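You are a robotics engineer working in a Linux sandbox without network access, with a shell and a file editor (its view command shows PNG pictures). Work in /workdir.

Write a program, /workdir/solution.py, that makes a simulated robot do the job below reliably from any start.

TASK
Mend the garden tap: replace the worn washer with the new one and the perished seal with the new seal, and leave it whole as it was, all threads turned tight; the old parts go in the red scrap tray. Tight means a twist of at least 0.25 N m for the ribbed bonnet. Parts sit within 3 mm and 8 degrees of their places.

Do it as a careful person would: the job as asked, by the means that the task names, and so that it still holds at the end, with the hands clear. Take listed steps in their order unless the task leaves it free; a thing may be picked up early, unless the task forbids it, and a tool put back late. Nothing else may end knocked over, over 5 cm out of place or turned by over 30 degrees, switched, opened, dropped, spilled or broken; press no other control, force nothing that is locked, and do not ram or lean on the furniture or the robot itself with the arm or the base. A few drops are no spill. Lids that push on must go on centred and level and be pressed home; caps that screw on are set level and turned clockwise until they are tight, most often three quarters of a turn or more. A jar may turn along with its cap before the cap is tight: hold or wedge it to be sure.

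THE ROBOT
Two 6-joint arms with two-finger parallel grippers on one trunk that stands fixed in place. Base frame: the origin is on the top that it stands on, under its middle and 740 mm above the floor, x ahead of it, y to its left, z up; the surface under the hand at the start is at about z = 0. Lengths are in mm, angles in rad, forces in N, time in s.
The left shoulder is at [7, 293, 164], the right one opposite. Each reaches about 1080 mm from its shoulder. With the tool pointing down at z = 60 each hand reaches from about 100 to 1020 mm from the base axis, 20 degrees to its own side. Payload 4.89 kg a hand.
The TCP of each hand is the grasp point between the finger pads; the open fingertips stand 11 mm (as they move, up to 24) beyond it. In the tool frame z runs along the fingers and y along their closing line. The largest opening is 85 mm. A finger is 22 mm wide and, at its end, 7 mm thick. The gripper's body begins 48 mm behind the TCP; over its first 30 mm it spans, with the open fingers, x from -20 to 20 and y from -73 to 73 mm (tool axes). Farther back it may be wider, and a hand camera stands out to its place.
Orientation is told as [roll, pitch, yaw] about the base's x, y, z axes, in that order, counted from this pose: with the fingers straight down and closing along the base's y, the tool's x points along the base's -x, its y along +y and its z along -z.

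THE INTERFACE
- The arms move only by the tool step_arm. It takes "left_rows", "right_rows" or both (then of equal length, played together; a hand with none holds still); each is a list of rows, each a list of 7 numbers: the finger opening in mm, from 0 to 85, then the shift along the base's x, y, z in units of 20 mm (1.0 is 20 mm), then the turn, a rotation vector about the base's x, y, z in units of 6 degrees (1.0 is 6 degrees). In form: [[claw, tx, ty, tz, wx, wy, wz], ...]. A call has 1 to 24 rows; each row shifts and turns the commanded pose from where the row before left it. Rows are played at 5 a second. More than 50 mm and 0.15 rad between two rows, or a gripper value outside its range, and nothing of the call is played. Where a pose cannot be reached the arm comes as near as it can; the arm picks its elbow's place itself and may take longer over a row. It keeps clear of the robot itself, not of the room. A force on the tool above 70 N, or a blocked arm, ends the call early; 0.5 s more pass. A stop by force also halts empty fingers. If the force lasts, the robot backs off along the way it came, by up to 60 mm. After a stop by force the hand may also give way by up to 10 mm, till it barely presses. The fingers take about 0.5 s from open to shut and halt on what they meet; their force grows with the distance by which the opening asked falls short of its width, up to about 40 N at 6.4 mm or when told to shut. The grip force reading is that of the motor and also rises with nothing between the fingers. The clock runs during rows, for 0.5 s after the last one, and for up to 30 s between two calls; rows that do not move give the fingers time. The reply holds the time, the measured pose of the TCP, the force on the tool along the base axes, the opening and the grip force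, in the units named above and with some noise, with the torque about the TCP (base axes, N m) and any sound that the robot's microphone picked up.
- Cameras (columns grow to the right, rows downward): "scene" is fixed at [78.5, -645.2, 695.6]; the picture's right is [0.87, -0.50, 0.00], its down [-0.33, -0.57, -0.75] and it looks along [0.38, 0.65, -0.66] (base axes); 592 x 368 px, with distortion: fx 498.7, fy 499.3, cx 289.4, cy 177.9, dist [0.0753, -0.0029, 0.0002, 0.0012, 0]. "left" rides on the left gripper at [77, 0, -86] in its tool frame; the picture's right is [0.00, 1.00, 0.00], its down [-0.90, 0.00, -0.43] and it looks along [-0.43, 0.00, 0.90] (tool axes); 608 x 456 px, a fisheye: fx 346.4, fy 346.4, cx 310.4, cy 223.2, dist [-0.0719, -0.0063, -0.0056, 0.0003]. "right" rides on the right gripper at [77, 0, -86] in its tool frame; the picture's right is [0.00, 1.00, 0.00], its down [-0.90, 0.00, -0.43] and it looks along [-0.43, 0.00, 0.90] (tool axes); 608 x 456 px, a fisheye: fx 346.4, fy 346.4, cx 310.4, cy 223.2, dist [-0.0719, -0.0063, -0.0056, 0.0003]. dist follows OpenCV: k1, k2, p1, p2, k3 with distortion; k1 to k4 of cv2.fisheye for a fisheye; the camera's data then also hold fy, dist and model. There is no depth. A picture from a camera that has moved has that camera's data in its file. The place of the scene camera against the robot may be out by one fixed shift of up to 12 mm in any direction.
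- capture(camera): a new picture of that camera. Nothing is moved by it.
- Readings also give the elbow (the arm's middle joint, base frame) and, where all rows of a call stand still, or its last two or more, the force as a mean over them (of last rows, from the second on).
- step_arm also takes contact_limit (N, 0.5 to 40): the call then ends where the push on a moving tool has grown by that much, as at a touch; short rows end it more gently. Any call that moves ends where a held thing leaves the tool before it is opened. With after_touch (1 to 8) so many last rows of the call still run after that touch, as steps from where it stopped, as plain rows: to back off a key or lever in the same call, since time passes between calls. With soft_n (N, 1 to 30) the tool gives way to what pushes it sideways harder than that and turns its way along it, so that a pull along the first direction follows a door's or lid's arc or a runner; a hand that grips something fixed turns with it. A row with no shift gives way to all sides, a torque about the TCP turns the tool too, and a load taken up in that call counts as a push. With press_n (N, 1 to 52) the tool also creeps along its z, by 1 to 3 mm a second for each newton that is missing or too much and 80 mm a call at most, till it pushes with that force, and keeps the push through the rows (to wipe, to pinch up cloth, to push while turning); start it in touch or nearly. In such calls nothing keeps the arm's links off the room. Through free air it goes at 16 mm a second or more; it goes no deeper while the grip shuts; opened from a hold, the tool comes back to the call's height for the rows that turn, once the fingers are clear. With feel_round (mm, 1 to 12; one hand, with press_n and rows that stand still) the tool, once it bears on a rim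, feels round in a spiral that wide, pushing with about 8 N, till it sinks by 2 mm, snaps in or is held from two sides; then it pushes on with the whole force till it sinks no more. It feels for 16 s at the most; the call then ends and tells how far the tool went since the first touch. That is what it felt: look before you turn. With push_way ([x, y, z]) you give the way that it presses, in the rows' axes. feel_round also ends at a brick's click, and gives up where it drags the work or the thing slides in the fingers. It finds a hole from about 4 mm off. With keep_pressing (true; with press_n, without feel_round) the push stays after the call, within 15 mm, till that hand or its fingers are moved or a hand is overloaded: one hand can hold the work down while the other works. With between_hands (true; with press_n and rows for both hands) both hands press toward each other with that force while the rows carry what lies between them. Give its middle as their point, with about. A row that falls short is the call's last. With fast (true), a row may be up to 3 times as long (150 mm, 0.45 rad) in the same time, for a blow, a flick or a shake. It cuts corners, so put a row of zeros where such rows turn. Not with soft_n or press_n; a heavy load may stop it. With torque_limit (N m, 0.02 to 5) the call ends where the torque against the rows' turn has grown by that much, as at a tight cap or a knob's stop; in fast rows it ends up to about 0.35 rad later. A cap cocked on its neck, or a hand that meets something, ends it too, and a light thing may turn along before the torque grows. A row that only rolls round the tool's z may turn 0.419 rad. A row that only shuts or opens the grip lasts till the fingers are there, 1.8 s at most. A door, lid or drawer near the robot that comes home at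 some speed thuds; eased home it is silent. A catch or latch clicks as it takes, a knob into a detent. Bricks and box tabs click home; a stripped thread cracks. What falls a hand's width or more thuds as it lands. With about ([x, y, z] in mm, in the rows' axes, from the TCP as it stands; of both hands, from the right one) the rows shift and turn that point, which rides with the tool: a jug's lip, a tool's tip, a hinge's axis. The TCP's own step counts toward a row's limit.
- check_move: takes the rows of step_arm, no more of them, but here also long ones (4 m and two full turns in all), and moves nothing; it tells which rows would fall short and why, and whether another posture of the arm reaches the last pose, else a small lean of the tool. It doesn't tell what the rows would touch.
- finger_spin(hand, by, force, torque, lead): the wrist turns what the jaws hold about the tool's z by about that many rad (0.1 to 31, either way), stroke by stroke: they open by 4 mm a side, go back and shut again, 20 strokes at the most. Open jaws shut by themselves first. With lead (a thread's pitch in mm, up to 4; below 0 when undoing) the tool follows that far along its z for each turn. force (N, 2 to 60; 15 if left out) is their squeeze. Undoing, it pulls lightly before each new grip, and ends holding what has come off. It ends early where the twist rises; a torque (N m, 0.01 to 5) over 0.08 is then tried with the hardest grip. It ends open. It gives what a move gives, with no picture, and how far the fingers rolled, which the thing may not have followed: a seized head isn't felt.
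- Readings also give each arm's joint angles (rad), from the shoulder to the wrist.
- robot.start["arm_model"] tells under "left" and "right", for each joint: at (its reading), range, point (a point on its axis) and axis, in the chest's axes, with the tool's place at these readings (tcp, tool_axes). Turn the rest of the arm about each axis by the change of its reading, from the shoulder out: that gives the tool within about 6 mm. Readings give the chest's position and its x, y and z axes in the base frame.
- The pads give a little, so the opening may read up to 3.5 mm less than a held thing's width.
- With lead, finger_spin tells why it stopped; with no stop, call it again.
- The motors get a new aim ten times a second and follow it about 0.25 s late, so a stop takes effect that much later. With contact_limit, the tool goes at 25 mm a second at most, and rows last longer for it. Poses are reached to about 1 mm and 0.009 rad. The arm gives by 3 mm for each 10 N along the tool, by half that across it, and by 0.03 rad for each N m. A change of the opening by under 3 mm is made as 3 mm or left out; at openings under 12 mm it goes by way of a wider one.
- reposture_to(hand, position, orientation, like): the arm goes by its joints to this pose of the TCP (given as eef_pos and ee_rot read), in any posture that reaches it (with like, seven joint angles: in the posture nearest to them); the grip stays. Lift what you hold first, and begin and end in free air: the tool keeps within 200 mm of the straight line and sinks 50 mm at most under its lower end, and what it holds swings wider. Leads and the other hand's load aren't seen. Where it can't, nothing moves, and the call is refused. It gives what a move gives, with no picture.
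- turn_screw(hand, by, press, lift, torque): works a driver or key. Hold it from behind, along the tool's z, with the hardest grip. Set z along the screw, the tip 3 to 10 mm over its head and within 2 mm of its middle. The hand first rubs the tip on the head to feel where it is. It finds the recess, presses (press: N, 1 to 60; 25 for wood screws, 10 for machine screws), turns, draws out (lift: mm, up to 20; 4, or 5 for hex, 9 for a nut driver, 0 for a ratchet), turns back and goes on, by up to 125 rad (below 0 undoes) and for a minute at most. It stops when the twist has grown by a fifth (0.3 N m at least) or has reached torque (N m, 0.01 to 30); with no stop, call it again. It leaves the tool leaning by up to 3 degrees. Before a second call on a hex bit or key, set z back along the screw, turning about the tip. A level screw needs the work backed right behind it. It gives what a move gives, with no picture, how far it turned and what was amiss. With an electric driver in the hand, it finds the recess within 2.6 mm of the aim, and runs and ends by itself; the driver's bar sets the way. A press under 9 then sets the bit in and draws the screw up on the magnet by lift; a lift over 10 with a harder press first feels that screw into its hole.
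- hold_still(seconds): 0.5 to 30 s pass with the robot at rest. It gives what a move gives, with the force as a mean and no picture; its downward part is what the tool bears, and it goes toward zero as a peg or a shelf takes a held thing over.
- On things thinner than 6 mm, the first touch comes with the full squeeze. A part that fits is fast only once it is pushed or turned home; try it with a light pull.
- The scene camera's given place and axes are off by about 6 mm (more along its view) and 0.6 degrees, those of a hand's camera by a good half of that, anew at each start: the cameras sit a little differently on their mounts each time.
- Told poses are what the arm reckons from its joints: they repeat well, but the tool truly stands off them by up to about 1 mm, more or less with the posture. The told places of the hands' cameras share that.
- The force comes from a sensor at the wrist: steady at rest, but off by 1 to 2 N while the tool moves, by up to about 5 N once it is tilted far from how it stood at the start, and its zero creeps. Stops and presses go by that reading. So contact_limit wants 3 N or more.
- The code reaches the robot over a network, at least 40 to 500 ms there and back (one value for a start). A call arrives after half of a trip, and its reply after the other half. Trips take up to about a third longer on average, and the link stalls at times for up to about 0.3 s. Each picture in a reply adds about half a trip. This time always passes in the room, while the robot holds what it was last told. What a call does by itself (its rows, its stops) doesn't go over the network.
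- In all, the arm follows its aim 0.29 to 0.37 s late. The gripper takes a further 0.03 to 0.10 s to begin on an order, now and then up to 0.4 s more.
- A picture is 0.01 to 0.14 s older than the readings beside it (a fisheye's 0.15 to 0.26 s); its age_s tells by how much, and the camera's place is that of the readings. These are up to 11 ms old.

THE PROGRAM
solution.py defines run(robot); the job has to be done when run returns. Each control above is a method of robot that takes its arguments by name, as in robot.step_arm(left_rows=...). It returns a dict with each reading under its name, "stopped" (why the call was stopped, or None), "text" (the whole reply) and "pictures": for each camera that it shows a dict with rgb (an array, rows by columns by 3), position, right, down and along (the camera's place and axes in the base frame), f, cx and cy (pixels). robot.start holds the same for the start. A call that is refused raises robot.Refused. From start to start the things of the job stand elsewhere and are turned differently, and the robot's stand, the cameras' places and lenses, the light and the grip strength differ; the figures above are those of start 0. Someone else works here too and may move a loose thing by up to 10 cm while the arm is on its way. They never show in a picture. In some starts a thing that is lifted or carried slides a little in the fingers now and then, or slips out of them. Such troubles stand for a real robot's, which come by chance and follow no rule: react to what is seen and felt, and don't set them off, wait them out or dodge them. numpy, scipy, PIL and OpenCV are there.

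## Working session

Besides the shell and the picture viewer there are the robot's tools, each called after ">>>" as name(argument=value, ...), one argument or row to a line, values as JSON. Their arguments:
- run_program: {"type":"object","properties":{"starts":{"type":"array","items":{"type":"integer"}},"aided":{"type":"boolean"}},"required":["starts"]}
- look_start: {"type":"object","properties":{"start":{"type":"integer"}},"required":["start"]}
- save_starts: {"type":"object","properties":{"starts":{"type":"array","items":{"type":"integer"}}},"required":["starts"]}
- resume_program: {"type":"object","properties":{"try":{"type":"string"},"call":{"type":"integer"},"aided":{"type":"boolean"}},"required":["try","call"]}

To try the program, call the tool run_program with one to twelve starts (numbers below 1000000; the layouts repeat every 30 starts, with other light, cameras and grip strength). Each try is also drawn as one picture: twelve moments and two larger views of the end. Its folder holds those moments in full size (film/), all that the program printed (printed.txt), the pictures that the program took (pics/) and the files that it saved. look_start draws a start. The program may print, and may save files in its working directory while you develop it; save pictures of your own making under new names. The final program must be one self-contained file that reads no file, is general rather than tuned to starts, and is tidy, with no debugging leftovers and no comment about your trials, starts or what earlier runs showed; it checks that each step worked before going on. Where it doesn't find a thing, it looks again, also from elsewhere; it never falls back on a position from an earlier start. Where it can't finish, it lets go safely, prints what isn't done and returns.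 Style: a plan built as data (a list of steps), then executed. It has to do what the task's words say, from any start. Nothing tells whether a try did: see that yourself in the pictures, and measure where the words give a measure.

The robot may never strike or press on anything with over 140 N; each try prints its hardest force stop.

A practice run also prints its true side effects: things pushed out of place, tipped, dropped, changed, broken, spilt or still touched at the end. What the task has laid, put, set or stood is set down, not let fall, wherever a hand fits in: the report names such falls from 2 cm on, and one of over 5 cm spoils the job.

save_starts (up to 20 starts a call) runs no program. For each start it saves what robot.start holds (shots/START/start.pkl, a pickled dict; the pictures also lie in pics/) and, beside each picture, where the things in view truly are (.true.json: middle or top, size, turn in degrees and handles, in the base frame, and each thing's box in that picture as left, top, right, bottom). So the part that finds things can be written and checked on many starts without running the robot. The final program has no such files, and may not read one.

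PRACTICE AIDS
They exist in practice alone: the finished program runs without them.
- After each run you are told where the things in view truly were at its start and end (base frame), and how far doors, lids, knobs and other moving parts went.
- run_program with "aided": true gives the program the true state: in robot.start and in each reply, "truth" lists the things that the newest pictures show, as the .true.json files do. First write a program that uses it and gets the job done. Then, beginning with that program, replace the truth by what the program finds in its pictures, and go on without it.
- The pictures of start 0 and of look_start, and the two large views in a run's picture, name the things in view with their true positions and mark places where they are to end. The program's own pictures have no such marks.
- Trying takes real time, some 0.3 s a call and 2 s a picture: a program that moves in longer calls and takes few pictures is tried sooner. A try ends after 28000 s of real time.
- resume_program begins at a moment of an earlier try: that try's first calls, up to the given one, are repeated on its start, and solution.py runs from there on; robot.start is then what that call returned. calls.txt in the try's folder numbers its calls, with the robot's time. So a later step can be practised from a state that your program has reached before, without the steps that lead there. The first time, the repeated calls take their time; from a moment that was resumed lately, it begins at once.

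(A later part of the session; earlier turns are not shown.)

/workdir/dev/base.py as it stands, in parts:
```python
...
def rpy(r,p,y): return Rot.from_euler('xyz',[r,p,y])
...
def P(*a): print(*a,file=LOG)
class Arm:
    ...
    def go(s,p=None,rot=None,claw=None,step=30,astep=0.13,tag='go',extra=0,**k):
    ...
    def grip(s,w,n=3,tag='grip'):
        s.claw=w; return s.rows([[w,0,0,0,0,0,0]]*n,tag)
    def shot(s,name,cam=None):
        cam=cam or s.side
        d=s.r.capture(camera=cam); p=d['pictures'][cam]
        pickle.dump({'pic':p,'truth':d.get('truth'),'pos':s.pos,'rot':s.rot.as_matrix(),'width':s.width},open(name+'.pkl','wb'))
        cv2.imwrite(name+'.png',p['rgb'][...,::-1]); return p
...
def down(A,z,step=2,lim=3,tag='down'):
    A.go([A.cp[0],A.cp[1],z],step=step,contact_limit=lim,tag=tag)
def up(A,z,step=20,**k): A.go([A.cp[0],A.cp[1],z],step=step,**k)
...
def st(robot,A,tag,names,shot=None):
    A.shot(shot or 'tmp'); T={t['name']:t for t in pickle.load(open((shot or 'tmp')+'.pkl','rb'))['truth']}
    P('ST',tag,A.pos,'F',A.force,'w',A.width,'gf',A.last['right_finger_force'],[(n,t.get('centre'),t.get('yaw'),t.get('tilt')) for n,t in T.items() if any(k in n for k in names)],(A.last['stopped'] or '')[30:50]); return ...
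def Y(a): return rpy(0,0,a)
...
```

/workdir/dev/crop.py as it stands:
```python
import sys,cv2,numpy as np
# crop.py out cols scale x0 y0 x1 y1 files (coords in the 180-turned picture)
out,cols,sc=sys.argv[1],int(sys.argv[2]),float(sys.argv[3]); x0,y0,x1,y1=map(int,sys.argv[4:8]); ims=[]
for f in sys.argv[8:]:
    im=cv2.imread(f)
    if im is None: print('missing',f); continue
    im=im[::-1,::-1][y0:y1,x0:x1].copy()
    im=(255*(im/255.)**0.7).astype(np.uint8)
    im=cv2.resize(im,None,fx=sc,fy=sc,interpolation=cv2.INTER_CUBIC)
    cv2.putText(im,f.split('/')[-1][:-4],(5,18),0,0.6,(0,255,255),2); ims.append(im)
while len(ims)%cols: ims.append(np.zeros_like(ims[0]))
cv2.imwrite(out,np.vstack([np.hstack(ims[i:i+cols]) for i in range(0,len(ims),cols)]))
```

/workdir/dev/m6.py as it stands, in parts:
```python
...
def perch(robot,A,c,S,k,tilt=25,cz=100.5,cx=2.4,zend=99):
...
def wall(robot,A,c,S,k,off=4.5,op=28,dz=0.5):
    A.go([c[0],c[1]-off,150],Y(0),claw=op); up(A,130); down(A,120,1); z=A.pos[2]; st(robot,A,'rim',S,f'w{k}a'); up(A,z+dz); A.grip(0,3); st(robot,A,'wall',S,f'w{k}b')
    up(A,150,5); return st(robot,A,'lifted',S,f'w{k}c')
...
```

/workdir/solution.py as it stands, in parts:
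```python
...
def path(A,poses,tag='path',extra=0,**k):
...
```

```bash
cd /workdir && cat runs/029_start0/log.txt | cut -c1-260 | tail -70; python3 dev/crop.py v/a.png 4 2 220 60 400 260 runs/029_start0/p0a.png runs/029_start0/p0b.png runs/029_start0/w0a.png runs/029_start0/w0b.png runs/029_start0/w0c.png runs/029_start0/r0*.png
```

```text
(350, 700, 500) every row is in reach
(300, 750, 500) every row is in reach
(450, 650, 500) every row is in reach
go t 223.4 [350.1 700.8 500.4] F [ 0.5 -0.8  0.6] Tz 0.0 w 85.0 gf 0.1 
[31.9, 347.7, 581.8] [-1.108, -0.182, 0.0, 1.33, 1.147, 1.569, -1.108]
(288, 330, 230) right hand would fall short: row 1 (row 1: the arm would meet the other arm; short by 82.0 mm and 0.244 rad; no clear posture reaches the last pose from here; it does with the tool turned by [0.367, 0.367, 0.0] rad about the base axes)
(238, 330, 230) right hand would fall short: row 1 (row 1: the arm would meet the other arm; short by 124.0 mm and 0.384 rad; no clear posture reaches the last pose from here)
(188, 300, 230) right hand would fall short: row 1 (row 1: the arm would meet the other arm; short by 119.0 mm and 0.384 rad; no clear posture reaches the last pose from here)
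(288, 330, 40) right hand would fall short: row 1 (row 1: the arm would meet the other arm; short by 108.0 mm and 0.314 rad; no clear posture reaches the last pose from here)
go t 228.1 [267.4 -49.9 160.1] F [-0.1 -0.2 -1. ] Tz 0.0 w 22.4 gf 0.1 
go t 229.6 [267.8 -49.4 133.9] F [-0.5 -1.2 -0.6] Tz 0.02 w 22.4 gf 0.0 
grip t 231.2 [267.8 -49.5 133.6] F [-0.4 -0.7 -0.7] Tz 0.01 w 8.0 gf 39.8 
go t 233.3 [267.4 -49.7 199.7] F [ 0.5 -0.7 -1.3] Tz 0.0 w 8.0 gf 39.7 
go t 234.7 [267.4 -50.1 230. ] F [-0.6 -1.  -1.6] Tz -0.01 w 8.0 gf 40.1 
go t 237.8 [ 306.8 -208.9  229.1] F [-0.3 -0.1 -0.4] Tz 0.01 w 8.0 gf 40.0 
go t 239.7 [ 306.3 -208.8   72.1] F [-0.5 -1.  -0.8] Tz 0.02 w 8.0 gf 39.2 
down t 242.0 [ 306.7 -208.5   66.9] F [ 0.2 -0.5 -0.4] Tz 0.02 w 8.0 gf 39.7 stopped in row 7 (right hand): the force on the tool changed
ST boss [ 306.7 -208.5   66.9]
grip t 243.7 [ 306.6 -208.5   66.8] F [ 0.2 -0.3 -0.7] Tz 0.02 w 20.3 gf 0.0 
go t 245.5 [ 307.  -208.6  229.8] F [-0.3 -0.7 -1.1] Tz 0.0 w 20.3 gf 0.1 
go t 247.4 [267.9 -50.8 230.4] F [ 0.8 -1.4 -0.4] Tz 0.02 w 20.3 gf 0.0 
ST trial 0 {} {}
go t 251.0 [268.3 -50.6 140.7] F [ 0.  -0.3 -0.9] Tz 0.02 w 46.5 gf 0.1 
go t 252.5 [268.4 -50.1 110.4] F [ 0.1 -0.9 -0.4] Tz 0.02 w 46.5 gf 0.0 
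grip t 254.4 [268.4 -50.2 110.3] F [ 0.  -1.1 -0.4] Tz 0.03 w 36.8 gf 19.8 
go t 256.2 [268.3 -50.4 120.4] F [-0.4  0.  -1.4] Tz 0.0 w 36.8 gf 19.6 
path t 258.7 [268.3 -39.6 118.4] F [-0.1 -1.2 -0.7] Tz 0.03 w 36.8 gf 19.2 
ST tilted w0=36.8 [268.3 -39.6 118.4] F [-0.1 -1.2 -0.7] w 36.8 gf 19.2 [('perished seal', [268.0, -48.0, 100.0], -90.0, 25)] 
go t 260.7 [268.3 -39.6 118.4] F [-0.7 -1.   1.7] Tz 0.04 w 36.8 gf 20.1 
grip t 262.4 [268.2 -39.7 117.4] F [-0.3 -0.5 -1.1] Tz 0.04 w 44.1 gf 0.1 
ST released [268.2 -39.7 117.4] F [-0.3 -0.5 -1.1] w 44.1 gf 0.1 [('perished seal', [268.0, -48.0, 100.0], -90.0, 25)] 
go t 264.4 [268.2 -39.5 150.1] F [-0.4 -0.5 -2.1] Tz 0.03 w 44.1 gf 0.1 
go t 268.1 [267.9 -54.6 149.9] F [-0.1  0.5 -1.1] Tz 0.0 w 28.0 gf 0.1 
go t 269.3 [267.6 -55.2 130.2] F [ 0.2 -0.5 -0.9] Tz 0.03 w 28.0 gf 0.1 
down t 271.5 [267.7 -55.4 125.9] F [-0.4 -0.8  0. ] Tz 0.03 w 28.0 gf 0.1 stopped in row 7 (right hand): the force on the tool changed
ST rim [267.7 -55.4 125.9] F [-0.4 -0.8  0. ] w 28.0 gf 0.1 [('perished seal', [268.0, -48.0, 100.0], -90.0, 25)]  the force on the to
go t 273.4 [267.6 -55.4 125.9] F [-0.7 -0.6  0.1] Tz 0.02 w 28.0 gf 0.1 
grip t 275.2 [267.8 -55.2 126.7] F [-2.  -0.6  0.8] Tz 0.02 w 7.7 gf 40.1 
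ST wall [267.8 -55.2 126.7] F [-2.  -0.6  0.8] w 7.7 gf 40.1 [('perished seal', [268.0, -42.0, 100.0], -90.0, 24)] 
go t 277.9 [267.8 -55.4 149.4] F [-0.5 -0.6 -1. ] Tz 0.0 w 7.7 gf 39.7 
ST lifted [267.8 -55.4 149.4] F [-0.5 -0.6 -1. ] w 7.7 gf 39.7 [('perished seal', [268.0, -42.0, 123.0], -90.0, 25)] 
go t 279.7 [268.1 -61.3 149.8] F [-0.6 -0.3 -0.3] Tz 0.01 w 7.7 gf 39.2 
go t 281.0 [268.1 -61.1 132.5] F [-0.1 -0.8 -0.2] Tz 0.02 w 7.7 gf 40.2 
down t 283.5 [268.  -61.1 126.7] F [-0.4 -0.6  0.2] Tz 0.01 w 7.7 gf 40.1 stopped in row 8 (right hand): the force on the tool changed
ST on rim [268.  -61.1 126.7] F [-0.4 -0.6  0.2] w 7.7 gf 40.1 [('perished seal', [268.0, -48.0, 100.0], -90.0, 25)]  the force on the to
go t 285.6 [268.3 -63.  126.4] F [ 1.3  3.5 -0.9] Tz -0.01 w 7.7 gf 40.0 
ST pulled [268.3 -63.  126.4] F [ 1.3  3.5 -0.9] w 7.7 gf 40.0 [('perished seal', [268.0, -49.0, 100.0], -90.0, 24)] 
grip t 287.8 [268.3 -64.1 126.4] F [ 0.2 -0.2 -0.6] Tz 0.02 w 14.3 gf 0.1 
ST let go [268.3 -64.1 126.4] F [ 0.2 -0.2 -0.6] w 14.3 gf 0.1 [('perished seal', [268.0, -49.0, 98.0], -90.0, 28)] 
go t 290.3 [268.2 -50.9 149.9] F [-0.5 -0.6 -1. ] Tz -0.01 w 0.0 gf 28.6 
go t 291.8 [268.3 -50.7 127.7] F [ 0.4 -0.4 -0.5] Tz 0.02 w 0.0 gf 29.1 
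go t 293.2 [268.  -54.9 127.5] F [ 0.3  0.2 -0.9] Tz 0.01 w 0.0 gf 28.9 
ST nudged [268.  -54.9 127.5] F [ 0.3  0.2 -0.9] w 0.0 gf 28.9 [('perished seal', [268.0, -50.0, 96.0], -90.0, 18)] 
go t 295.2 [267.8 -55.2 150.2] F [-0.1 -1.  -1.4] Tz 0.01 w 0.0 gf 29.6 
```

View /workdir/v/a.png

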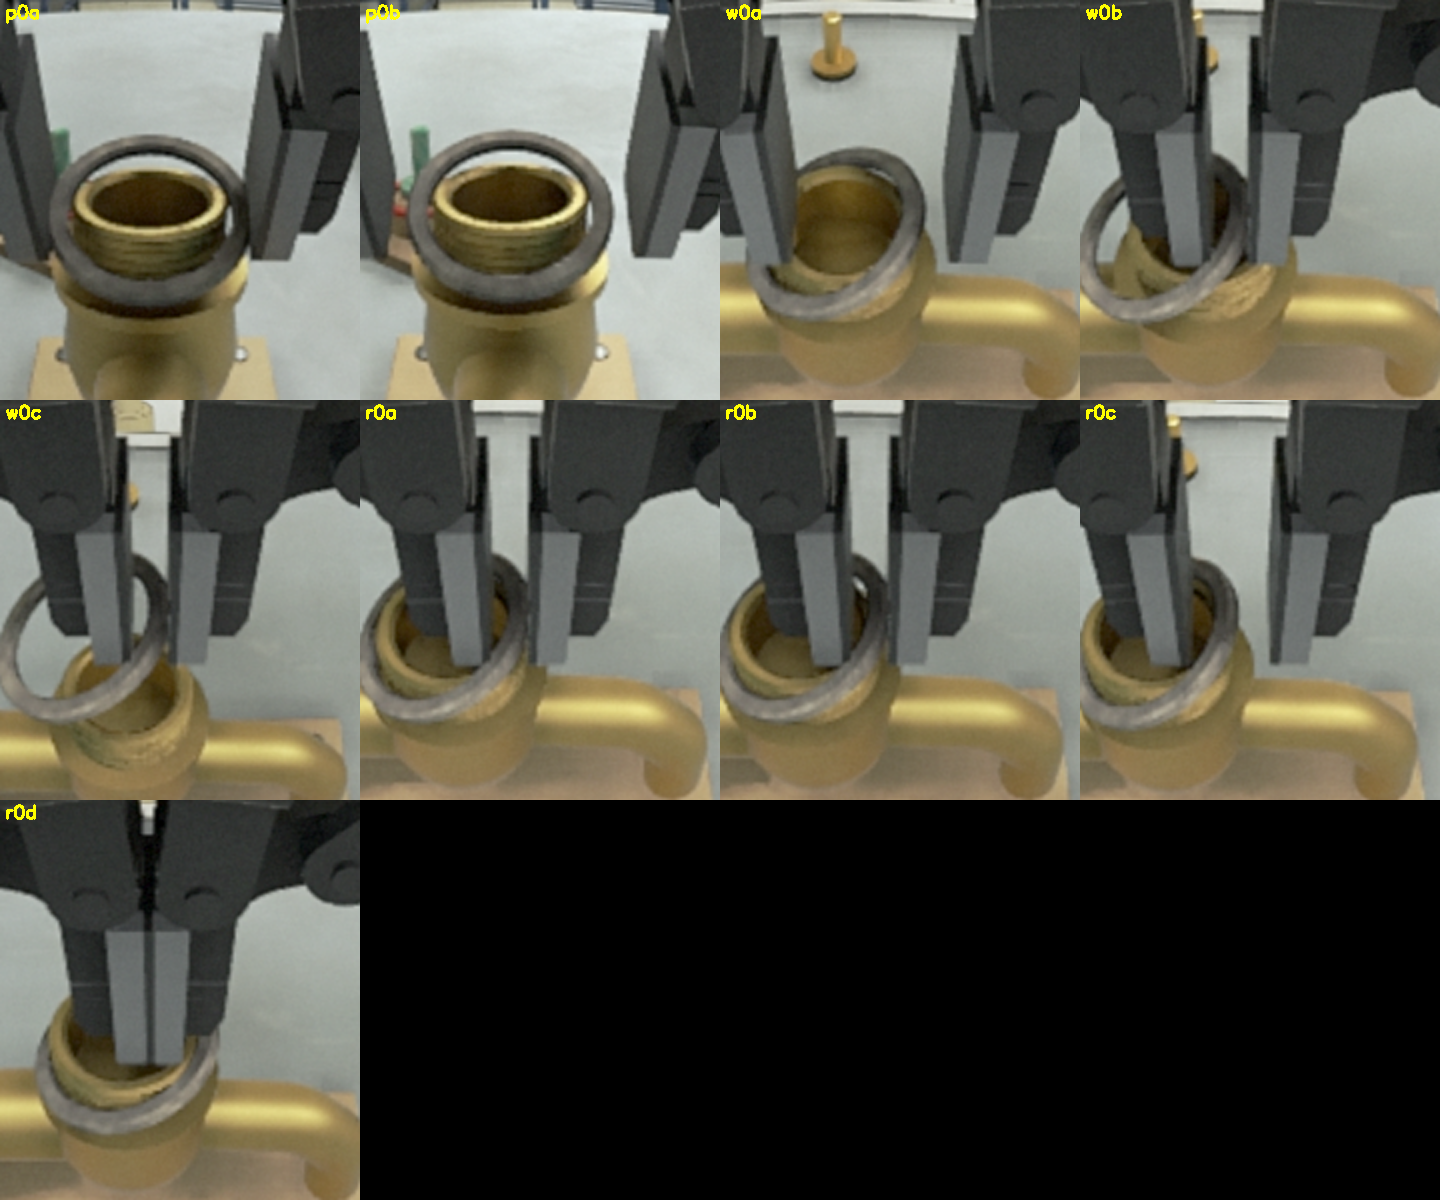

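```bash
cd /workdir && cat > dev/e16.py <<'EOF'
def run(robot):
    A=Arm(robot,'right'); L=Arm(robot,'left')
    P(robot.start['arm_model']['left'])
    def row(X,q,yaw=0): return [85,*((np.array(q)-X)/20).tolist(),0,0,yaw/np.radians(6)]
    Z=[85,0,0,0,0,0,0]
    for lq in [(462,107,800),(350,200,800),(300,250,750),(500,290,750),(560,420,500),(560,420,700),(450,400,750),(400,330,850),(650,350,600)]:
        out=[]
        for q,yaw in [((238,285,230),0),((238,285,40),0),((288,285,230),0),((188,190,230),0),((238,285,230),1.57),((238,285,230),-1.57),((238,285,150),0),((268,50,300),0)]:
            t=robot.check_move(left_rows=[row(L.pos,lq),Z,Z],right_rows=[Z,row(A.pos,(268,-100,230)),row(np.array((268,-100,230)),q,yaw)])['text']
            out.append('ok' if 'every row' in t else t[:12]+t[t.find('short by'):][8:17])
        P(lq,out)
EOF
cat dev/base.py dev/e16.py > solution.py
```

```text
(no output)
```

>>> run_program(
  starts=[0],
  aided=true,
)

```text
start 0: the program ran to its end; ended at 28 s after 72 calls; force stops 0; side effects: none; picture: runs/030_start0/film.png
truly, at the start (base frame, mm): new washer middle [427.0, -39.0, 16.0], turned 81.0 degrees; new seal middle [307.0, -209.0, 21.0], turned -127.0 degrees; ribbed bonnet middle [268.0, -50.0, 110.0], turned -90.0 degrees; blue handwheel middle [268.0, -50.0, 152.0], turned -90.0 degrees; perished seal middle [268.0, -50.0, 90.0], turned -90.0 degrees; tap scrap top [288.0, 200.0, 4.0], turned -90.0 degrees; garden tap leaflet middle [560.0, -97.0, 133.0], turned -92.0 degrees; red scrap tray middle [288.0, 200.0, 11.0], turned -90.0 degrees; single bobbin block middle [307.0, -209.0, 11.0], turned -127.0 degrees
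truly, at the end (base frame, mm): new washer middle [427.0, -39.0, 16.0], turned 81.0 degrees; new seal middle [307.0, -209.0, 21.0], turned -127.0 degrees; ribbed bonnet middle [268.0, -50.0, 110.0], turned -90.0 degrees; blue handwheel middle [268.0, -50.0, 152.0], turned -90.0 degrees; perished seal middle [268.0, -50.0, 90.0], turned -90.0 degrees; tap scrap top [288.0, 200.0, 4.0], turned -90.0 degrees; garden tap leaflet middle [560.0, -97.0, 133.0], turned -92.0 degrees; red scrap tray middle [288.0, 200.0, 11.0], turned -90.0 degrees; single bobbin block middle [307.0, -209.0, 11.0], turned -127.0 degrees
```

View /workdir/runs/029_start0/left.png

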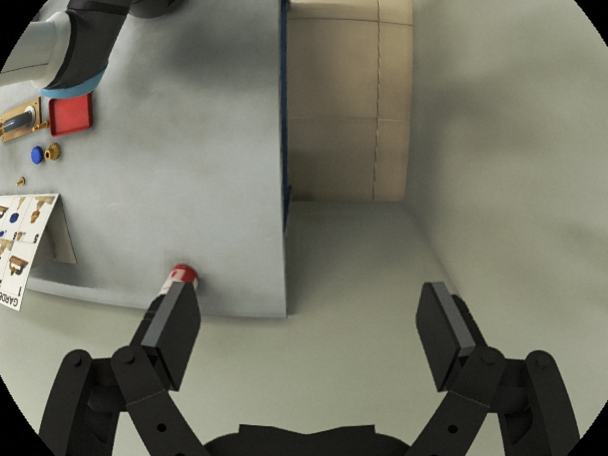

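```bash
cd /workdir && cat runs/030_start0/log.txt | cut -c1-900
```

```text
{'at': [0.39444, 0.00349, 0.00017, 1.46416, 1.46835, 1.57167, 0.39462], 'range': [[-2.96706, 2.96706], [-1.65806, 1.95477], [0.0, 0.0], [0.03491, 2.86234], [-1.15192, 4.76475], [-2.96706, 2.96706], [-3.05433, 3.05433]], 'point': [[60.0, 420.0, 0.0], [7.0, 292.6, 0.0], [7.0, 292.6, 0.0], [58.7, 413.0, 425.0], [418.7, 263.1, 465.4], [369.9, 145.9, 465.4], [462.3, 107.5, 365.4]], 'axis': [[0.0, 0.0, -1.0], [0.3842, 0.9232, 0.0], [0.0, 0.0, 0.0], [0.3842, 0.9232, 0.0], [-0.3842, -0.9232, 0.0], [0.9232, -0.3842, 0.0007], [-0.0009, -0.0005, 1.0]], 'slides': [False, False, False, False, False, False, False], 'tcp': [462.4, 107.6, 223.4], 'tool_axes': [[-1.0, -0.0003, -0.0009], [-0.0003, 1.0, 0.0005], [0.0009, 0.0005, -1.0]]}
(462, 107, 800) ['left hand wo 160.0 mm', 'left hand wo 160.0 mm', 'left hand wo 160.0 mm', 'left hand wo 160.0 mm', 'left hand wo 160.0 mm', 'left hand wo 160.0 mm', 'left hand wo 160.0 mm', 'left hand wo 160.0 mm']
(350, 200, 800) ['left hand wo 116.0 mm', 'left hand wo 116.0 mm', 'left hand wo 116.0 mm', 'left hand wo 116.0 mm', 'left hand wo 116.0 mm', 'left hand wo 116.0 mm', 'left hand wo 116.0 mm', 'left hand wo 116.0 mm']
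(300, 250, 750) ['left hand wo 36.0 mm ', 'left hand wo 36.0 mm ', 'left hand wo 36.0 mm ', 'left hand wo 36.0 mm ', 'left hand wo 36.0 mm ', 'left hand wo 36.0 mm ', 'left hand wo 36.0 mm ', 'left hand wo 36.0 mm ']
(500, 290, 750) ['left hand wo 97.0 mm ', 'left hand wo 97.0 mm ', 'left hand wo 97.0 mm ', 'left hand wo 97.0 mm ', 'left hand wo 97.0 mm ', 'left hand wo 97.0 mm ', 'left hand wo 97.0 mm ', 'left hand wo 97.0 mm ']
(560, 420, 500) ['right hand w 38.0 mm ', 'right hand w 87.0 mm ', 'ok', 'right hand w 12.0 mm ', 'ok', 'ok', 'right hand w 66.0 mm ', 'ok']
(560, 420, 700) ['left hand wo 69.0 mm ', 'left hand wo 69.0 mm ', 'left hand wo 69.0 mm ', 'left hand wo 69.0 mm ', 'left hand wo 69.0 mm ', 'left hand wo 69.0 mm ', 'left hand wo 69.0 mm ', 'left hand wo 69.0 mm ']
(450, 400, 750) ['left hand wo 74.0 mm ', 'left hand wo 74.0 mm ', 'left hand wo 74.0 mm ', 'left hand wo 74.0 mm ', 'left hand wo 74.0 mm ', 'left hand wo 74.0 mm ', 'left hand wo 74.0 mm ', 'left hand wo 74.0 mm ']
(400, 330, 850) ['left hand wo 176.0 mm', 'left hand wo 176.0 mm', 'left hand wo 176.0 mm', 'left hand wo 176.0 mm', 'left hand wo 176.0 mm', 'left hand wo 176.0 mm', 'left hand wo 176.0 mm', 'left hand wo 176.0 mm']
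(650, 350, 600) ['left hand wo 17.0 mm ', 'left hand wo 17.0 mm ', 'left hand wo 17.0 mm ', 'left hand wo 17.0 mm ', 'left hand wo 17.0 mm ', 'left hand wo 17.0 mm ', 'left hand wo 17.0 mm ', 'left hand wo 17.0 mm ']
```

```bash
cd /workdir && cat > dev/e16.py <<'EOF'
def run(robot):
    A=Arm(robot,'right'); L=Arm(robot,'left')
    def row(X,q,yaw=0): return [85,*((np.array(q)-X)/20).tolist(),0,0,yaw/np.radians(6)]
    Z=[85,0,0,0,0,0,0]
    tg=[((238,285,230),0),((238,285,30),0),((238,285,230),1.57),((238,285,30),1.57),((238,285,230),-1.57),((238,285,30),-1.57),((238,285,30),2.6),((188,200,230),0),((188,200,30),0),((188,200,30),1.57),((188,200,30),-1.57),((288,300,30),0),((288,300,230),0),((400,200,230),0)]
    P(tg)
    for lq in [(560,420,500),(620,330,550),(520,300,630),(500,500,550),(600,250,560),(520,380,620)]:
        out=[]
        for q,yaw in tg:
            t=robot.check_move(left_rows=[row(L.pos,lq),Z,Z],right_rows=[Z,row(A.pos,(268,-100,230)),row(np.array((268,-100,230)),q,yaw)])['text']
            out.append('ok' if 'every row' in t else t[:1]+t[t.find('short by'):][8:12])
        P(lq,out)
EOF
cat dev/base.py dev/e16.py > solution.py
```

```text
(no output)
```

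>>> run_program(
  starts=[0],
  aided=true,
)

```text
start 0: the program ran to its end; ended at 32 s after 84 calls; force stops 0; side effects: none; picture: runs/031_start0/film.png
truly, at the start (base frame, mm): new washer middle [427.0, -39.0, 16.0], turned 81.0 degrees; new seal middle [307.0, -209.0, 21.0], turned -127.0 degrees; ribbed bonnet middle [268.0, -50.0, 110.0], turned -90.0 degrees; blue handwheel middle [268.0, -50.0, 152.0], turned -90.0 degrees; perished seal middle [268.0, -50.0, 90.0], turned -90.0 degrees; tap scrap top [288.0, 200.0, 4.0], turned -90.0 degrees; garden tap leaflet middle [560.0, -97.0, 133.0], turned -92.0 degrees; red scrap tray middle [288.0, 200.0, 11.0], turned -90.0 degrees; single bobbin block middle [307.0, -209.0, 11.0], turned -127.0 degrees
truly, at the end (base frame, mm): new washer middle [427.0, -39.0, 16.0], turned 81.0 degrees; new seal middle [307.0, -209.0, 21.0], turned -127.0 degrees; ribbed bonnet middle [268.0, -50.0, 110.0], turned -90.0 degrees; blue handwheel middle [268.0, -50.0, 152.0], turned -90.0 degrees; perished seal middle [268.0, -50.0, 90.0], turned -90.0 degrees; tap scrap top [288.0, 200.0, 4.0], turned -90.0 degrees; garden tap leaflet middle [560.0, -97.0, 133.0], turned -92.0 degrees; red scrap tray middle [288.0, 200.0, 11.0], turned -90.0 degrees; single bobbin block middle [307.0, -209.0, 11.0], turned -127.0 degrees
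```

```bash
cd /workdir && cat runs/031_start0/log.txt | cut -c1-900; python3 - <<'EOF'
import pickle,numpy as np
for s in range(30):
    d=pickle.load(open(f'shots/{s}/start.pkl','rb'))
    print(s,np.round(d['left_eef_pos']),np.round(d['left_ee_rot'],2),np.round(d['right_eef_pos']),np.round(d['right_ee_rot'],2),d['arm_model']['left']['point'][0],np.round(d['right_joint angles'],2))
EOF
```

```text
[((238, 285, 230), 0), ((238, 285, 30), 0), ((238, 285, 230), 1.57), ((238, 285, 30), 1.57), ((238, 285, 230), -1.57), ((238, 285, 30), -1.57), ((238, 285, 30), 2.6), ((188, 200, 230), 0), ((188, 200, 30), 0), ((188, 200, 30), 1.57), ((188, 200, 30), -1.57), ((288, 300, 30), 0), ((288, 300, 230), 0), ((400, 200, 230), 0)]
(560, 420, 500) ['r 38.', 'r 88.', 'ok', 'r 46.', 'ok', 'r 35.', 'ok', 'r 21.', 'r 6.0', 'ok', 'r 63.', 'ok', 'ok', 'ok']
(620, 330, 550) ['r 125', 'r 63.', 'r 124', 'ok', 'r 124', 'ok', 'ok', 'r 53.', 'r 7.0', 'ok', 'ok', 'ok', 'r 107', 'ok']
(520, 300, 630) ['r 98.', 'r 41.', 'r 97.', 'ok', 'r 98.', 'ok', 'ok', 'r 50.', 'r 4.0', 'ok', 'ok', 'ok', 'ok', 'ok']
(500, 500, 550) ['r 45.', 'r 91.', 'r 61.', 'r 88.', 'r 44.', 'r 132', 'r 65.', 'r 22.', 'r 29.', 'r 20.', 'r 80.', 'r 75.', 'ok', 'ok']
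(600, 250, 560) ['r 131', 'ok', 'r 132', 'ok', 'r 132', 'ok', 'ok', 'r 68.', 'ok', 'ok', 'ok', 'ok', 'r 103', 'ok']
(520, 380, 620) ['r 80.', 'r 82.', 'r 79.', 'ok', 'r 80.', 'ok', 'ok', 'r 33.', 'r 9.0', 'ok', 'ok', 'ok', 'ok', 'ok']
0 [462. 107. 387.] [ 0. -0.  0.] [ 503. -249.  402.] [0. 0. 0.] [60.0, 420.0, 0.0] [ 0.08 -0.08  0.    1.5   1.43  1.57  0.08]
1 [468.  78. 428.] [0. 0. 0.] [ 544. -382.  364.] [-0. -0.  0.] [60.0, 420.0, 0.0] [-0.2  -0.06  0.    1.58  1.53  1.57 -0.2 ]
2 [467.  86. 365.] [0. 0. 0.] [ 482. -287.  417.] [0. 0. 0.] [60.0, 420.0, 0.0] [-0.   -0.15  0.    1.53  1.38  1.57 -0.  ]
3 [561.   6. 377.] [0. 0. 0.] [ 419. -486.  361.] [0. 0. 0.] [60.0, 420.0, 0.0] [-0.56 -0.36  0.    1.83  1.46  1.57 -0.56]
4 [471.  58. 439.] [0. 0. 0.] [ 445. -341.  406.] [ 0.  0. -0.] [60.0, 420.0, 0.0] [-0.15 -0.27  0.    1.66  1.38  1.57 -0.14]
5 [475.   2. 412.] [0. 0. 0.] [ 434. -355.  404.] [ 0.  0. -0.] [60.0, 420.0, 0.0] [-0.19 -0.31  0.    1.68  1.37  1.57 -0.19]
6 [524. 202. 331.] [0. 0. 0.] [ 524. -201.  399.] [0. 0. 0.] [60.0, 420.0, 0.0] [0.18 0.02 0.   1.42 1.44 1.57 0.18]
7 [467.  86. 372.] [0. 0. 0.] [ 483. -285.  423.] [ 0. -0.  0.] [60.0, 420.0, 0.0] [ 0.   -0.14  0.    1.51  1.37  1.57 -0.  ]
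8 [512. 230. 387.] [ 0.  0. -0.] [ 454. -139.  427.] [ 0. -0.  0.] [60.0, 420.0, 0.0] [ 0.34 -0.04  0.    1.41  1.36  1.57  0.34]
9 [474.  25. 386.] [0. 0. 0.] [ 566. -516.  351.] [ 0. -0.  0.] [60.0, 420.0, 0.0] [-0.45  0.01  0.    1.55  1.56  1.57 -0.45]
10 [548. 117. 340.] [0. 0. 0.] [ 500. -253.  379.] [0. 0. 0.] [60.0, 420.0, 0.0] [ 0.07 -0.09  0.    1.58  1.48  1.57  0.07]
11 [536. 166. 383.] [0. 0. 0.] [ 560. -320.  343.] [0. 0. 0.] [60.0, 420.0, 0.0] [-0.07 -0.    0.    1.58  1.58  1.57 -0.07]
12 [569. 320. 388.] [0. 0. 0.] [ 566. -239.  357.] [0. 0. 0.] [60.0, 420.0, 0.0] [0.09 0.07 0.   1.48 1.54 1.57 0.09]
13 [540. 154. 370.] [0. 0. 0.] [ 564. -361.  384.] [0. 0. 0.] [60.0, 420.0, 0.0] [-0.15 -0.    0.    1.48  1.48  1.57 -0.15]
14 [558. 242. 380.] [0. 0. 0.] [ 522. -206.  379.] [0. 0. 0.] [60.0, 420.0, 0.0] [0.17 0.   0.   1.49 1.49 1.57 0.17]
15 [475. -18. 392.] [-0. -0.  0.] [ 415. -436.  372.] [0. 0. 0.] [60.0, 420.0, 0.0] [-0.43 -0.38  0.    1.81  1.43  1.57 -0.43]
16 [462. 108. 397.] [0. 0. 0.] [ 636. -332.  334.] [0. 0. 0.] [60.0, 420.0, 0.0] [-0.08  0.18  0.    1.41  1.58  1.57 -0.08]
17 [474.  33. 414.] [0. 0. 0.] [ 503. -348.  400.] [ 0. -0.  0.] [60.0, 420.0, 0.0] [-0.14 -0.14  0.    1.57  1.43  1.57 -0.14]
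18 [452. 148. 432.] [0. 0. 0.] [ 515. -222.  371.] [0. 0. 0.] [60.0, 420.0, 0.0] [ 0.14 -0.03  0.    1.54  1.51  1.57  0.14]
19 [474. -34. 426.] [0. 0. 0.] [ 552. -584.  363.] [ 0. -0.  0.] [60.0, 420.0, 0.0] [-0.58  0.02  0.    1.51  1.53  1.57 -0.58]
20 [452. 145. 426.] [0. 0. 0.] [ 526. -336.  361.] [0. 0. 0.] [60.0, 420.0, 0.0] [-0.11 -0.09  0.    1.62  1.53  1.57 -0.11]
21 [477. 294. 407.] [0. 0. 0.] [ 536. -166.  344.] [0. 0. 0.] [60.0, 420.0, 0.0] [0.24 0.07 0.   1.5  1.58 1.57 0.24]
22 [474. -23. 394.] [0. 0. 0.] [ 477. -510.  408.] [-0. -0.  0.] [60.0, 420.0, 0.0] [-0.53 -0.19  0.    1.59  1.4   1.57 -0.54]
23 [586. 423. 366.] [ 0.  0. -0.] [ 459. -122.  408.] [ 0.  0. -0.] [60.0, 420.0, 0.0] [ 0.37 -0.02  0.    1.43  1.42  1.57  0.37]
24 [560.  33. 348.] [0. 0. 0.] [ 499. -636.  346.] [-0. -0.  0.] [60.0, 420.0, 0.0] [-0.74 -0.05  0.    1.62  1.58  1.57 -0.74]
25 [454. 140. 424.] [0. 0. 0.] [ 477. -295.  363.] [0. 0. 0.] [60.0, 420.0, 0.0] [-0.02 -0.18  0.    1.7   1.51  1.57 -0.02]
26 [467.  83. 406.] [0. 0. 0.] [ 531. -425.  341.] [0. 0. 0.] [60.0, 420.0, 0.0] [-0.3  -0.09  0.    1.68  1.58  1.57 -0.3 ]
27 [380.  78. 434.] [0. 0. 0.] [ 483. -286.  407.] [0. 0. 0.] [60.0, 420.0, 0.0] [ 0.   -0.15  0.    1.56  1.4   1.57  0.  ]
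28 [468.  83. 398.] [ 0. -0.  0.] [ 525. -314.  421.] [-0. -0.  0.] [60.0, 420.0, 0.0] [-0.06 -0.06  0.    1.44  1.38  1.57 -0.06]
29 [471. -62. 408.] [0. 0. 0.] [ 351. -503.  356.] [-0. -0.  0.] [60.0, 420.0, 0.0] [-0.74 -0.53  0.    1.93  1.4   1.57 -0.74]
```

```bash
cd /workdir && tail -3 runs/029_start0/calls.txt | cut -c1-200; python3 - <<'EOF'
s=open('dev/m6.py').read()
open('dev/base.py','a').write('\n'+s[:s.index('def run')])
EOF
cat > dev/m7.py <<'EOF'
def press(robot,A,c,S,k,op=31):
    A.go([c[0],c[1],140],Y(0),claw=op); up(A,127); down(A,110,2,lim=8); t=st(robot,A,'pressed',S,f'r{k}d')['perished seal']; up(A,150); return t
def run(robot):
    A=Arm(robot,'right'); A.claw=0; c=np.array([268.,-50.]); S=['perish']
    L=Arm(robot,'left')
    L.go([500,300,600],step=49); L.go([540,290,780],rpy(0,-1.4,0),step=40); L.shot('left'); P(L.last['left_elbow'],L.last['left_joint angles'])
    for q,yaw in [((238,285,230),0),((238,285,30),0),((238,285,230),1.57),((238,285,30),1.57),((238,285,230),-1.57),((238,285,30),-1.57),((188,200,230),0),((188,200,30),0),((188,200,30),1.57),((188,200,30),-1.57),((288,300,30),0),((288,300,230),0),((400,200,230),0),((268,100,330),0)]:
        P('ST',q,yaw,robot.check_move(right_rows=[[85,*((np.array(q)-A.pos)/20).tolist(),0,0,yaw/np.radians(6)]])['text'][:110])
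    t=press(robot,A,c,S,9)
    for k,(err,pa,wa,lev,off) in enumerate([((0,0),{},{},13,0.5),((1,0),{},dict(off=3),20,0.5),((0,1),{},dict(off=6),25,0),((0,-1),{},dict(off=4.5),13,-0.5),((-1,1),dict(tilt=20,cx=2),dict(off=4.5),20,1.5)]):
        P('ST trial',k,err,pa,wa,lev,off)
        T=perch(robot,A,c+err,S,k,**pa)
        if T['perished seal']['tilt']<5: continue
        T=wall(robot,A,c+err,S,k,**wa); t=T['perished seal']
        if A.width>2:
            A.go(A.cp,rpy(np.radians(lev),0,0)*Y(0),extra=1); t=st(robot,A,'levelled',S)['perished seal']
            e=np.array(t['centre'])-A.pos
            A.go([c[0]-e[0],c[1]-e[1]+off,150]); up(A,110-e[2]); down(A,110,1); st(robot,A,'on rim',S,f'r{k}a')
            A.grip(14,2); t=st(robot,A,'let go',S,f'r{k}c')['perished seal']; up(A,150)
        t=press(robot,A,c,S,k)
        if abs(t['centre'][2]-90)>2: break
EOF
cat dev/base.py dev/m7.py > solution.py
```

```text
163 293.2 s step_arm
164 293.6 s capture
165 295.2 s step_arm
```

>>> resume_program(
  try="029_start0",
  call=165,
  aided=true,
)

```text
start 0: the program ran to its end; ended at 367 s after 55 calls; force stops 0; side effects: none; picture: runs/032_start0/film.png
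truly, at the start (base frame, mm): new washer middle [427.0, -39.0, 16.0], turned 81.0 degrees; new seal middle [307.0, -209.0, 21.0], turned -127.0 degrees; ribbed bonnet middle [268.0, -50.0, 110.0], turned -90.0 degrees; blue handwheel middle [268.0, -50.0, 152.0], turned -90.0 degrees; perished seal middle [268.0, -50.0, 90.0], turned -90.0 degrees; tap scrap top [288.0, 200.0, 4.0], turned -90.0 degrees; garden tap leaflet middle [560.0, -97.0, 133.0], turned -92.0 degrees; red scrap tray middle [288.0, 200.0, 11.0], turned -90.0 degrees; single bobbin block middle [307.0, -209.0, 11.0], turned -127.0 degrees
truly, at the end (base frame, mm): new washer middle [427.0, -39.0, 16.0], turned 81.0 degrees; new seal middle [307.0, -209.0, 21.0], turned -127.0 degrees; brass spindle middle [300.0, 110.0, 30.0], turned 0.0 degrees; ribbed bonnet middle [368.0, 129.0, 19.0], turned 138.0 degrees; blue handwheel middle [367.0, 60.0, 11.0], turned 0.0 degrees; worn washer middle [307.0, -209.0, 38.0], turned -23.0 degrees; perished seal middle [268.0, -49.0, 98.0], turned -90.0 degrees; tap scrap top [288.0, 200.0, 4.0], turned -90.0 degrees; single bobbin block middle [307.0, -209.0, 11.0], turned -127.0 degrees; red scrap tray middle [288.0, 200.0, 11.0], turned -90.0 degrees; garden tap leaflet middle [560.0, -97.0, 133.0], turned -92.0 degrees
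```

```bash
cd /workdir && cat runs/032_start0/log.txt | grep -v '^go\|^grip\|^down\|^path' | cut -c1-200 | tail -90
```

```text
[-77.0, 411.0, 566.0] [-0.016, -0.328, 0.0, 1.482, 2.548, 1.555, -0.002]
ST (238, 285, 230) 0 every row is in reach
ST (238, 285, 30) 0 right hand would fall short: row 1 (row 1: the arm would meet the other arm; short by 42.0 mm and 0.0 rad; no 
ST (238, 285, 230) 1.57 every row is in reach
ST (238, 285, 30) 1.57 every row is in reach
ST (238, 285, 230) -1.57 every row is in reach
ST (238, 285, 30) -1.57 every row is in reach
ST (188, 200, 230) 0 every row is in reach
ST (188, 200, 30) 0 right hand would fall short: row 1 (row 1: the arm would meet the other arm; short by 6.0 mm and 0.0 rad; no c
ST (188, 200, 30) 1.57 every row is in reach
ST (188, 200, 30) -1.57 every row is in reach
ST (288, 300, 30) 0 every row is in reach
ST (288, 300, 230) 0 every row is in reach
ST (400, 200, 230) 0 every row is in reach
ST (268, 100, 330) 0 every row is in reach
ST pressed [268.9 -48.9 115.1] F [ 0.2 -0.7  0.8] w 30.8 gf 0.6 [('perished seal', [268.0, -51.0, 90.0], -90.0, 0)]  the force on the to
ST trial 0 (0, 0) {} {} 13 0.5
ST tilted w0=36.8 [268.1 -40.5 117.8] F [ 3.1 -1.9 -1.2] w 36.8 gf 19.3 [('perished seal', [268.0, -48.0, 100.0], -91.0, 25)] 
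ST released [268.2 -40.6 117.2] F [ 0.4 -0.5 -1.2] w 44.1 gf 0.1 [('perished seal', [268.0, -48.0, 99.0], -91.0, 25)] 
ST rim [267.7 -55.4 126.1] F [ 0.2 -0.5 -0.4] w 28.0 gf 0.1 [('perished seal', [268.0, -48.0, 99.0], -91.0, 25)]  the force on the to
ST wall [268.  -60.8 127.2] F [  1.6 -19.    3.9] w 7.7 gf 39.6 [('perished seal', [268.0, -48.0, 99.0], -90.0, 29)] 
ST lifted [267.1 -55.7 149.8] F [-0.2 -0.5 -1.7] w 7.7 gf 39.8 [('perished seal', [267.0, -43.0, 121.0], -90.0, 30)] 
ST levelled [267.1 -55.9 150.4] F [0.4 0.6 0. ] w 7.7 gf 39.7 [('perished seal', [267.0, -37.0, 126.0], -90.0, 17)] 
ST on rim [267.2 -68.4 124.4] F [-0.1 -0.1  0.4] w 7.7 gf 40.0 [('perished seal', [267.0, -50.0, 100.0], -90.0, 17)] : the force on the t
ST let go [267.2 -68.4 124.4] F [ 0.2  0.5 -0.2] w 14.3 gf 0.0 [('perished seal', [268.0, -48.0, 99.0], -91.0, 22)] 
ST pressed [268.3 -50.9 115.9] F [-0.8 -0.4 -0.6] w 34.6 gf 0.1 [('perished seal', [268.0, -49.0, 98.0], -90.0, 26)]  the force on the to
```

```bash
cd /workdir && tail -12 runs/032_start0/log.txt | cut -c1-260; python3 dev/crop.py v/a.png 4 2 220 60 400 260 runs/032_start0/r9d.png runs/032_start0/p0b.png runs/032_start0/w0a.png runs/032_start0/w0b.png runs/032_start0/w0c.png runs/032_start0/r0*.png
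```

```text
go t 350.3 [267.4 -67.9 149.9] F [-0.9 -0.1 -0.7] Tz -0.01 w 7.7 gf 39.7 
go t 351.6 [267.  -68.8 134.6] F [-0.3 -0.7  0.1] Tz 0.02 w 7.7 gf 39.9 
down t 355.1 [267.2 -68.4 124.4] F [-0.1 -0.1  0.4] Tz 0.02 w 7.7 gf 40.0 stopped in row 13 (right hand): the force on the tool change
ST on rim [267.2 -68.4 124.4] F [-0.1 -0.1  0.4] w 7.7 gf 40.0 [('perished seal', [267.0, -50.0, 100.0], -90.0, 17)] : the force on the t
grip t 357.3 [267.2 -68.4 124.4] F [ 0.2  0.5 -0.2] Tz 0.01 w 14.3 gf 0.0 
ST let go [267.2 -68.4 124.4] F [ 0.2  0.5 -0.2] w 14.3 gf 0.0 [('perished seal', [268.0, -48.0, 99.0], -91.0, 22)] 
go t 359.3 [267.2 -68.8 150.1] F [ 0.3 -0.8 -0.3] Tz -0.01 w 14.3 gf 0.1 
go t 360.8 [268.7 -50.2 140.6] F [-0.1 -0.7 -0.3] Tz 0.01 w 31.5 gf 0.1 
go t 362.0 [268.7 -50.1 127. ] F [-0.2 -0.2 -0.2] Tz 0.03 w 31.5 gf 0.1 
down t 364.9 [268.3 -50.9 115.9] F [-0.8 -0.4 -0.6] Tz 0.0 w 34.6 gf 0.1 stopped in row 9 (right hand): the force on the tool changed
ST pressed [268.3 -50.9 115.9] F [-0.8 -0.4 -0.6] w 34.6 gf 0.1 [('perished seal', [268.0, -49.0, 98.0], -90.0, 26)]  the force on the to
go t 366.9 [268.3 -50.5 149.3] F [-0.2 -0.4 -0.6] Tz 0.0 w 31.1 gf 0.0 
```

View /workdir/v/a.png

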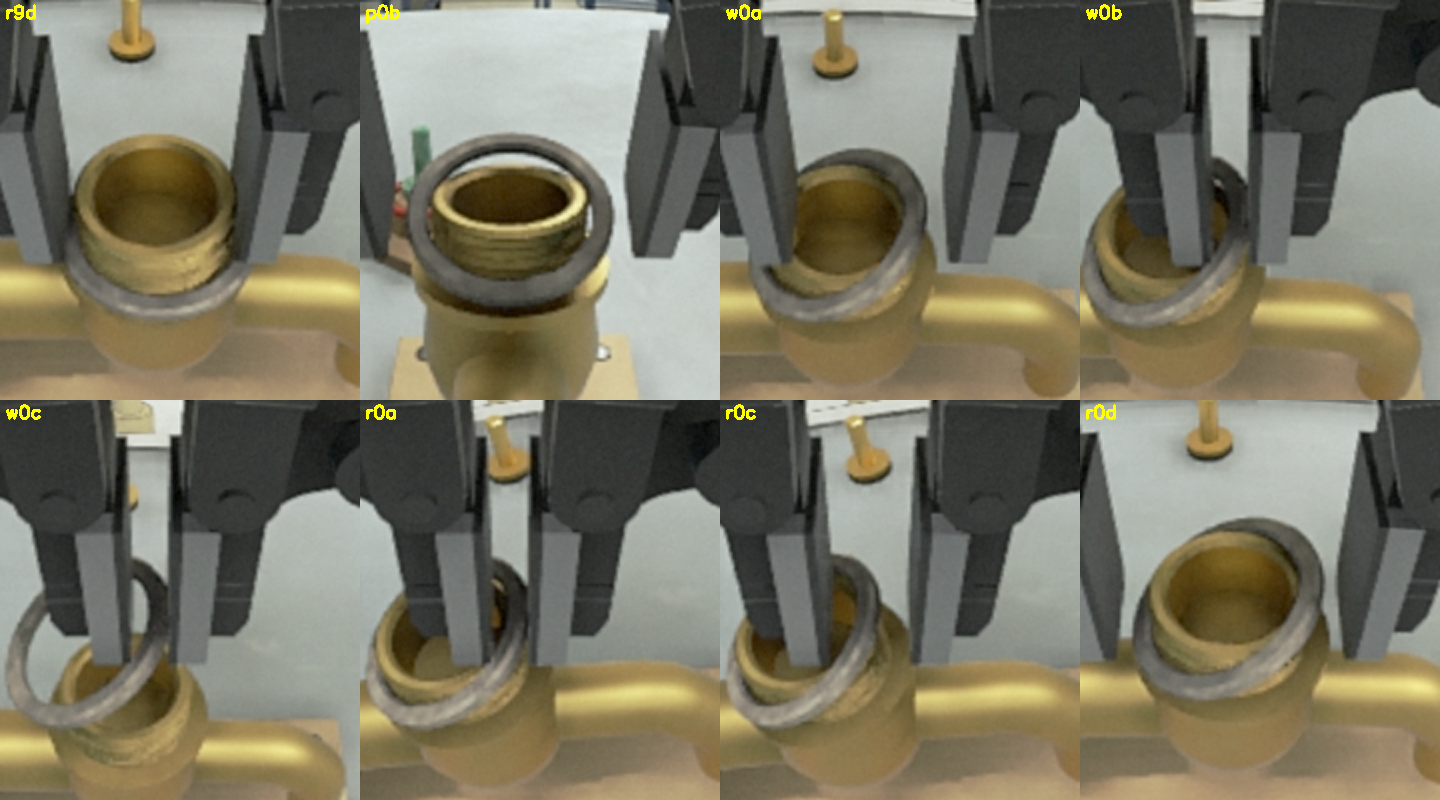

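View /workdir/runs/032_start0/left.png

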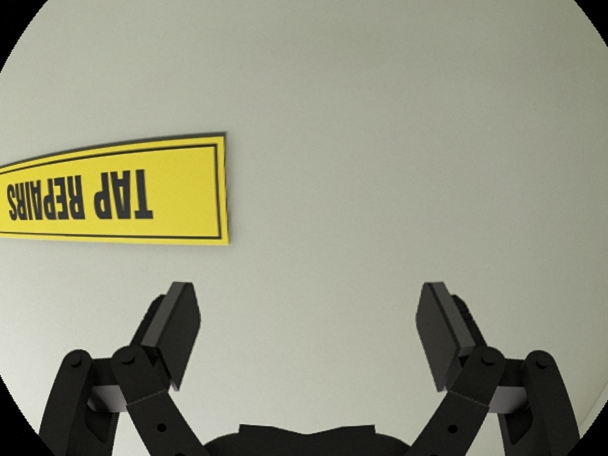

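```bash
cd /workdir && tail -1 runs/032_start0/calls.txt; cat > dev/m8.py <<'EOF'
def press(robot,A,c,S,k,op=31):
    A.go([c[0],c[1],140],Y(0),claw=op); up(A,127); down(A,110,2,lim=8); t=st(robot,A,'pressed',S,f'r{k}d'); up(A,150); return t
def nudge(robot,A,c,S,k):
    A.go([c[0],c[1]+1,150],Y(0),claw=0); up(A,130); down(A,120,1); up(A,A.pos[2]+0.8); A.go(A.cp+[0,-6,0],step=2); t=st(robot,A,'nudged',S,f'r{k}n'); up(A,150); return t
def run(robot):
    A=Arm(robot,'right'); A.claw=31; c=np.array([268.,-50.]); S=['perish']; blk=np.array([307.,-209.]); tray=np.array([288.,200.])
    nudge(robot,A,c,S,9); press(robot,A,c,S,9)
    perch(robot,A,c,S,9); wall(robot,A,c,S,9,off=10.5,op=18)
    up(A,200); A.go([tray[0],tray[1]-35,200],step=45); up(A,55,45); down(A,20,1.5); st(robot,A,'tray',S,'t0'); A.grip(15,2); up(A,200,45); st(robot,A,'tray',S,'t1')
    A.go([blk[0],blk[1],200],claw=22,step=45); up(A,66,45); A.grip(0,2); up(A,200,20); A.go([tray[0],tray[1]+25,200],step=45); up(A,54,45); down(A,40,1); A.grip(20,2); up(A,200,45)
    S=['new seal','bobb']
    A.go([blk[0],blk[1],200],Y(-1.57),claw=46,step=45); up(A,38,45); st(robot,A,'at ring',S,'b0'); A.grip(33,3); st(robot,A,'gripped',S)
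    ps=[]
    for t,s in [(3,0),(6,0.5),(9,1),(10,2.5)]:
        R=rpy(-np.radians(t),0,0); ps.append((np.array([blk[0],blk[1]+s,21+16.5*np.sin(np.radians(t))-0.3])+R.apply([0,0,17]),R*Y(-1.57)))
    path(A,ps,extra=1); st(robot,A,'tilted',S,'b1'); A.grip(44,2); st(robot,A,'released',S,'b2'); up(A,100)
    A.go([blk[0],blk[1]-11.5,100],Y(0),claw=17); up(A,52,45); down(A,40,1); st(robot,A,'boss',S,'b3'); up(A,A.pos[2]+0.3); A.grip(0,3); st(robot,A,'wall',S,'b4'); up(A,80,5); T=st(robot,A,'lifted',S,'b5')
    if A.width<2: return
    S=['new seal']; up(A,200,40); A.go([c[0],c[1]-14,200],step=45); up(A,150); t=T['new seal']
    for k,(tau,off,pull,ex) in enumerate([(5,1,2,0),(0,0,0,0),(5,1,2,1),(10,1.5,3,0),(0,1,0,-1),(5,1,3,-1)]):
        P('ST trial',k,tau,off,pull,ex)
        A.go(A.cp,rpy(np.radians(t['tilt']-tau),0,0)*Y(0),extra=1); t=st(robot,A,'levelled',S,f'r{k}l')['new seal']
        e=np.array(t['centre'])-A.pos
        A.go([c[0]-e[0]+ex,c[1]-e[1]+off,150]); up(A,108-e[2]); down(A,110,1); st(robot,A,'on rim',S,f'r{k}a')
        if pull: A.go(A.cp+[0,-pull,0],extra=1); st(robot,A,'pulled',S,f'r{k}b')
        A.grip(13,2); t=st(robot,A,'let go',S,f'r{k}c')['new seal']; up(A,150)
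        if t['tilt']>3: t=press(robot,A,c,S,k)['new seal']
        if t['tilt']>3: nudge(robot,A,c,S,k); t=press(robot,A,c,S,k)['new seal']
        if t['tilt']>3: break
        if k==5: break
        perch(robot,A,c,S,k); t=wall(robot,A,c,S,k,off=10.5,op=18)['new seal']
        if A.width<2: break
EOF
cat dev/base.py dev/m8.py > solution.py
```

```text
220 366.9 s step_arm
```

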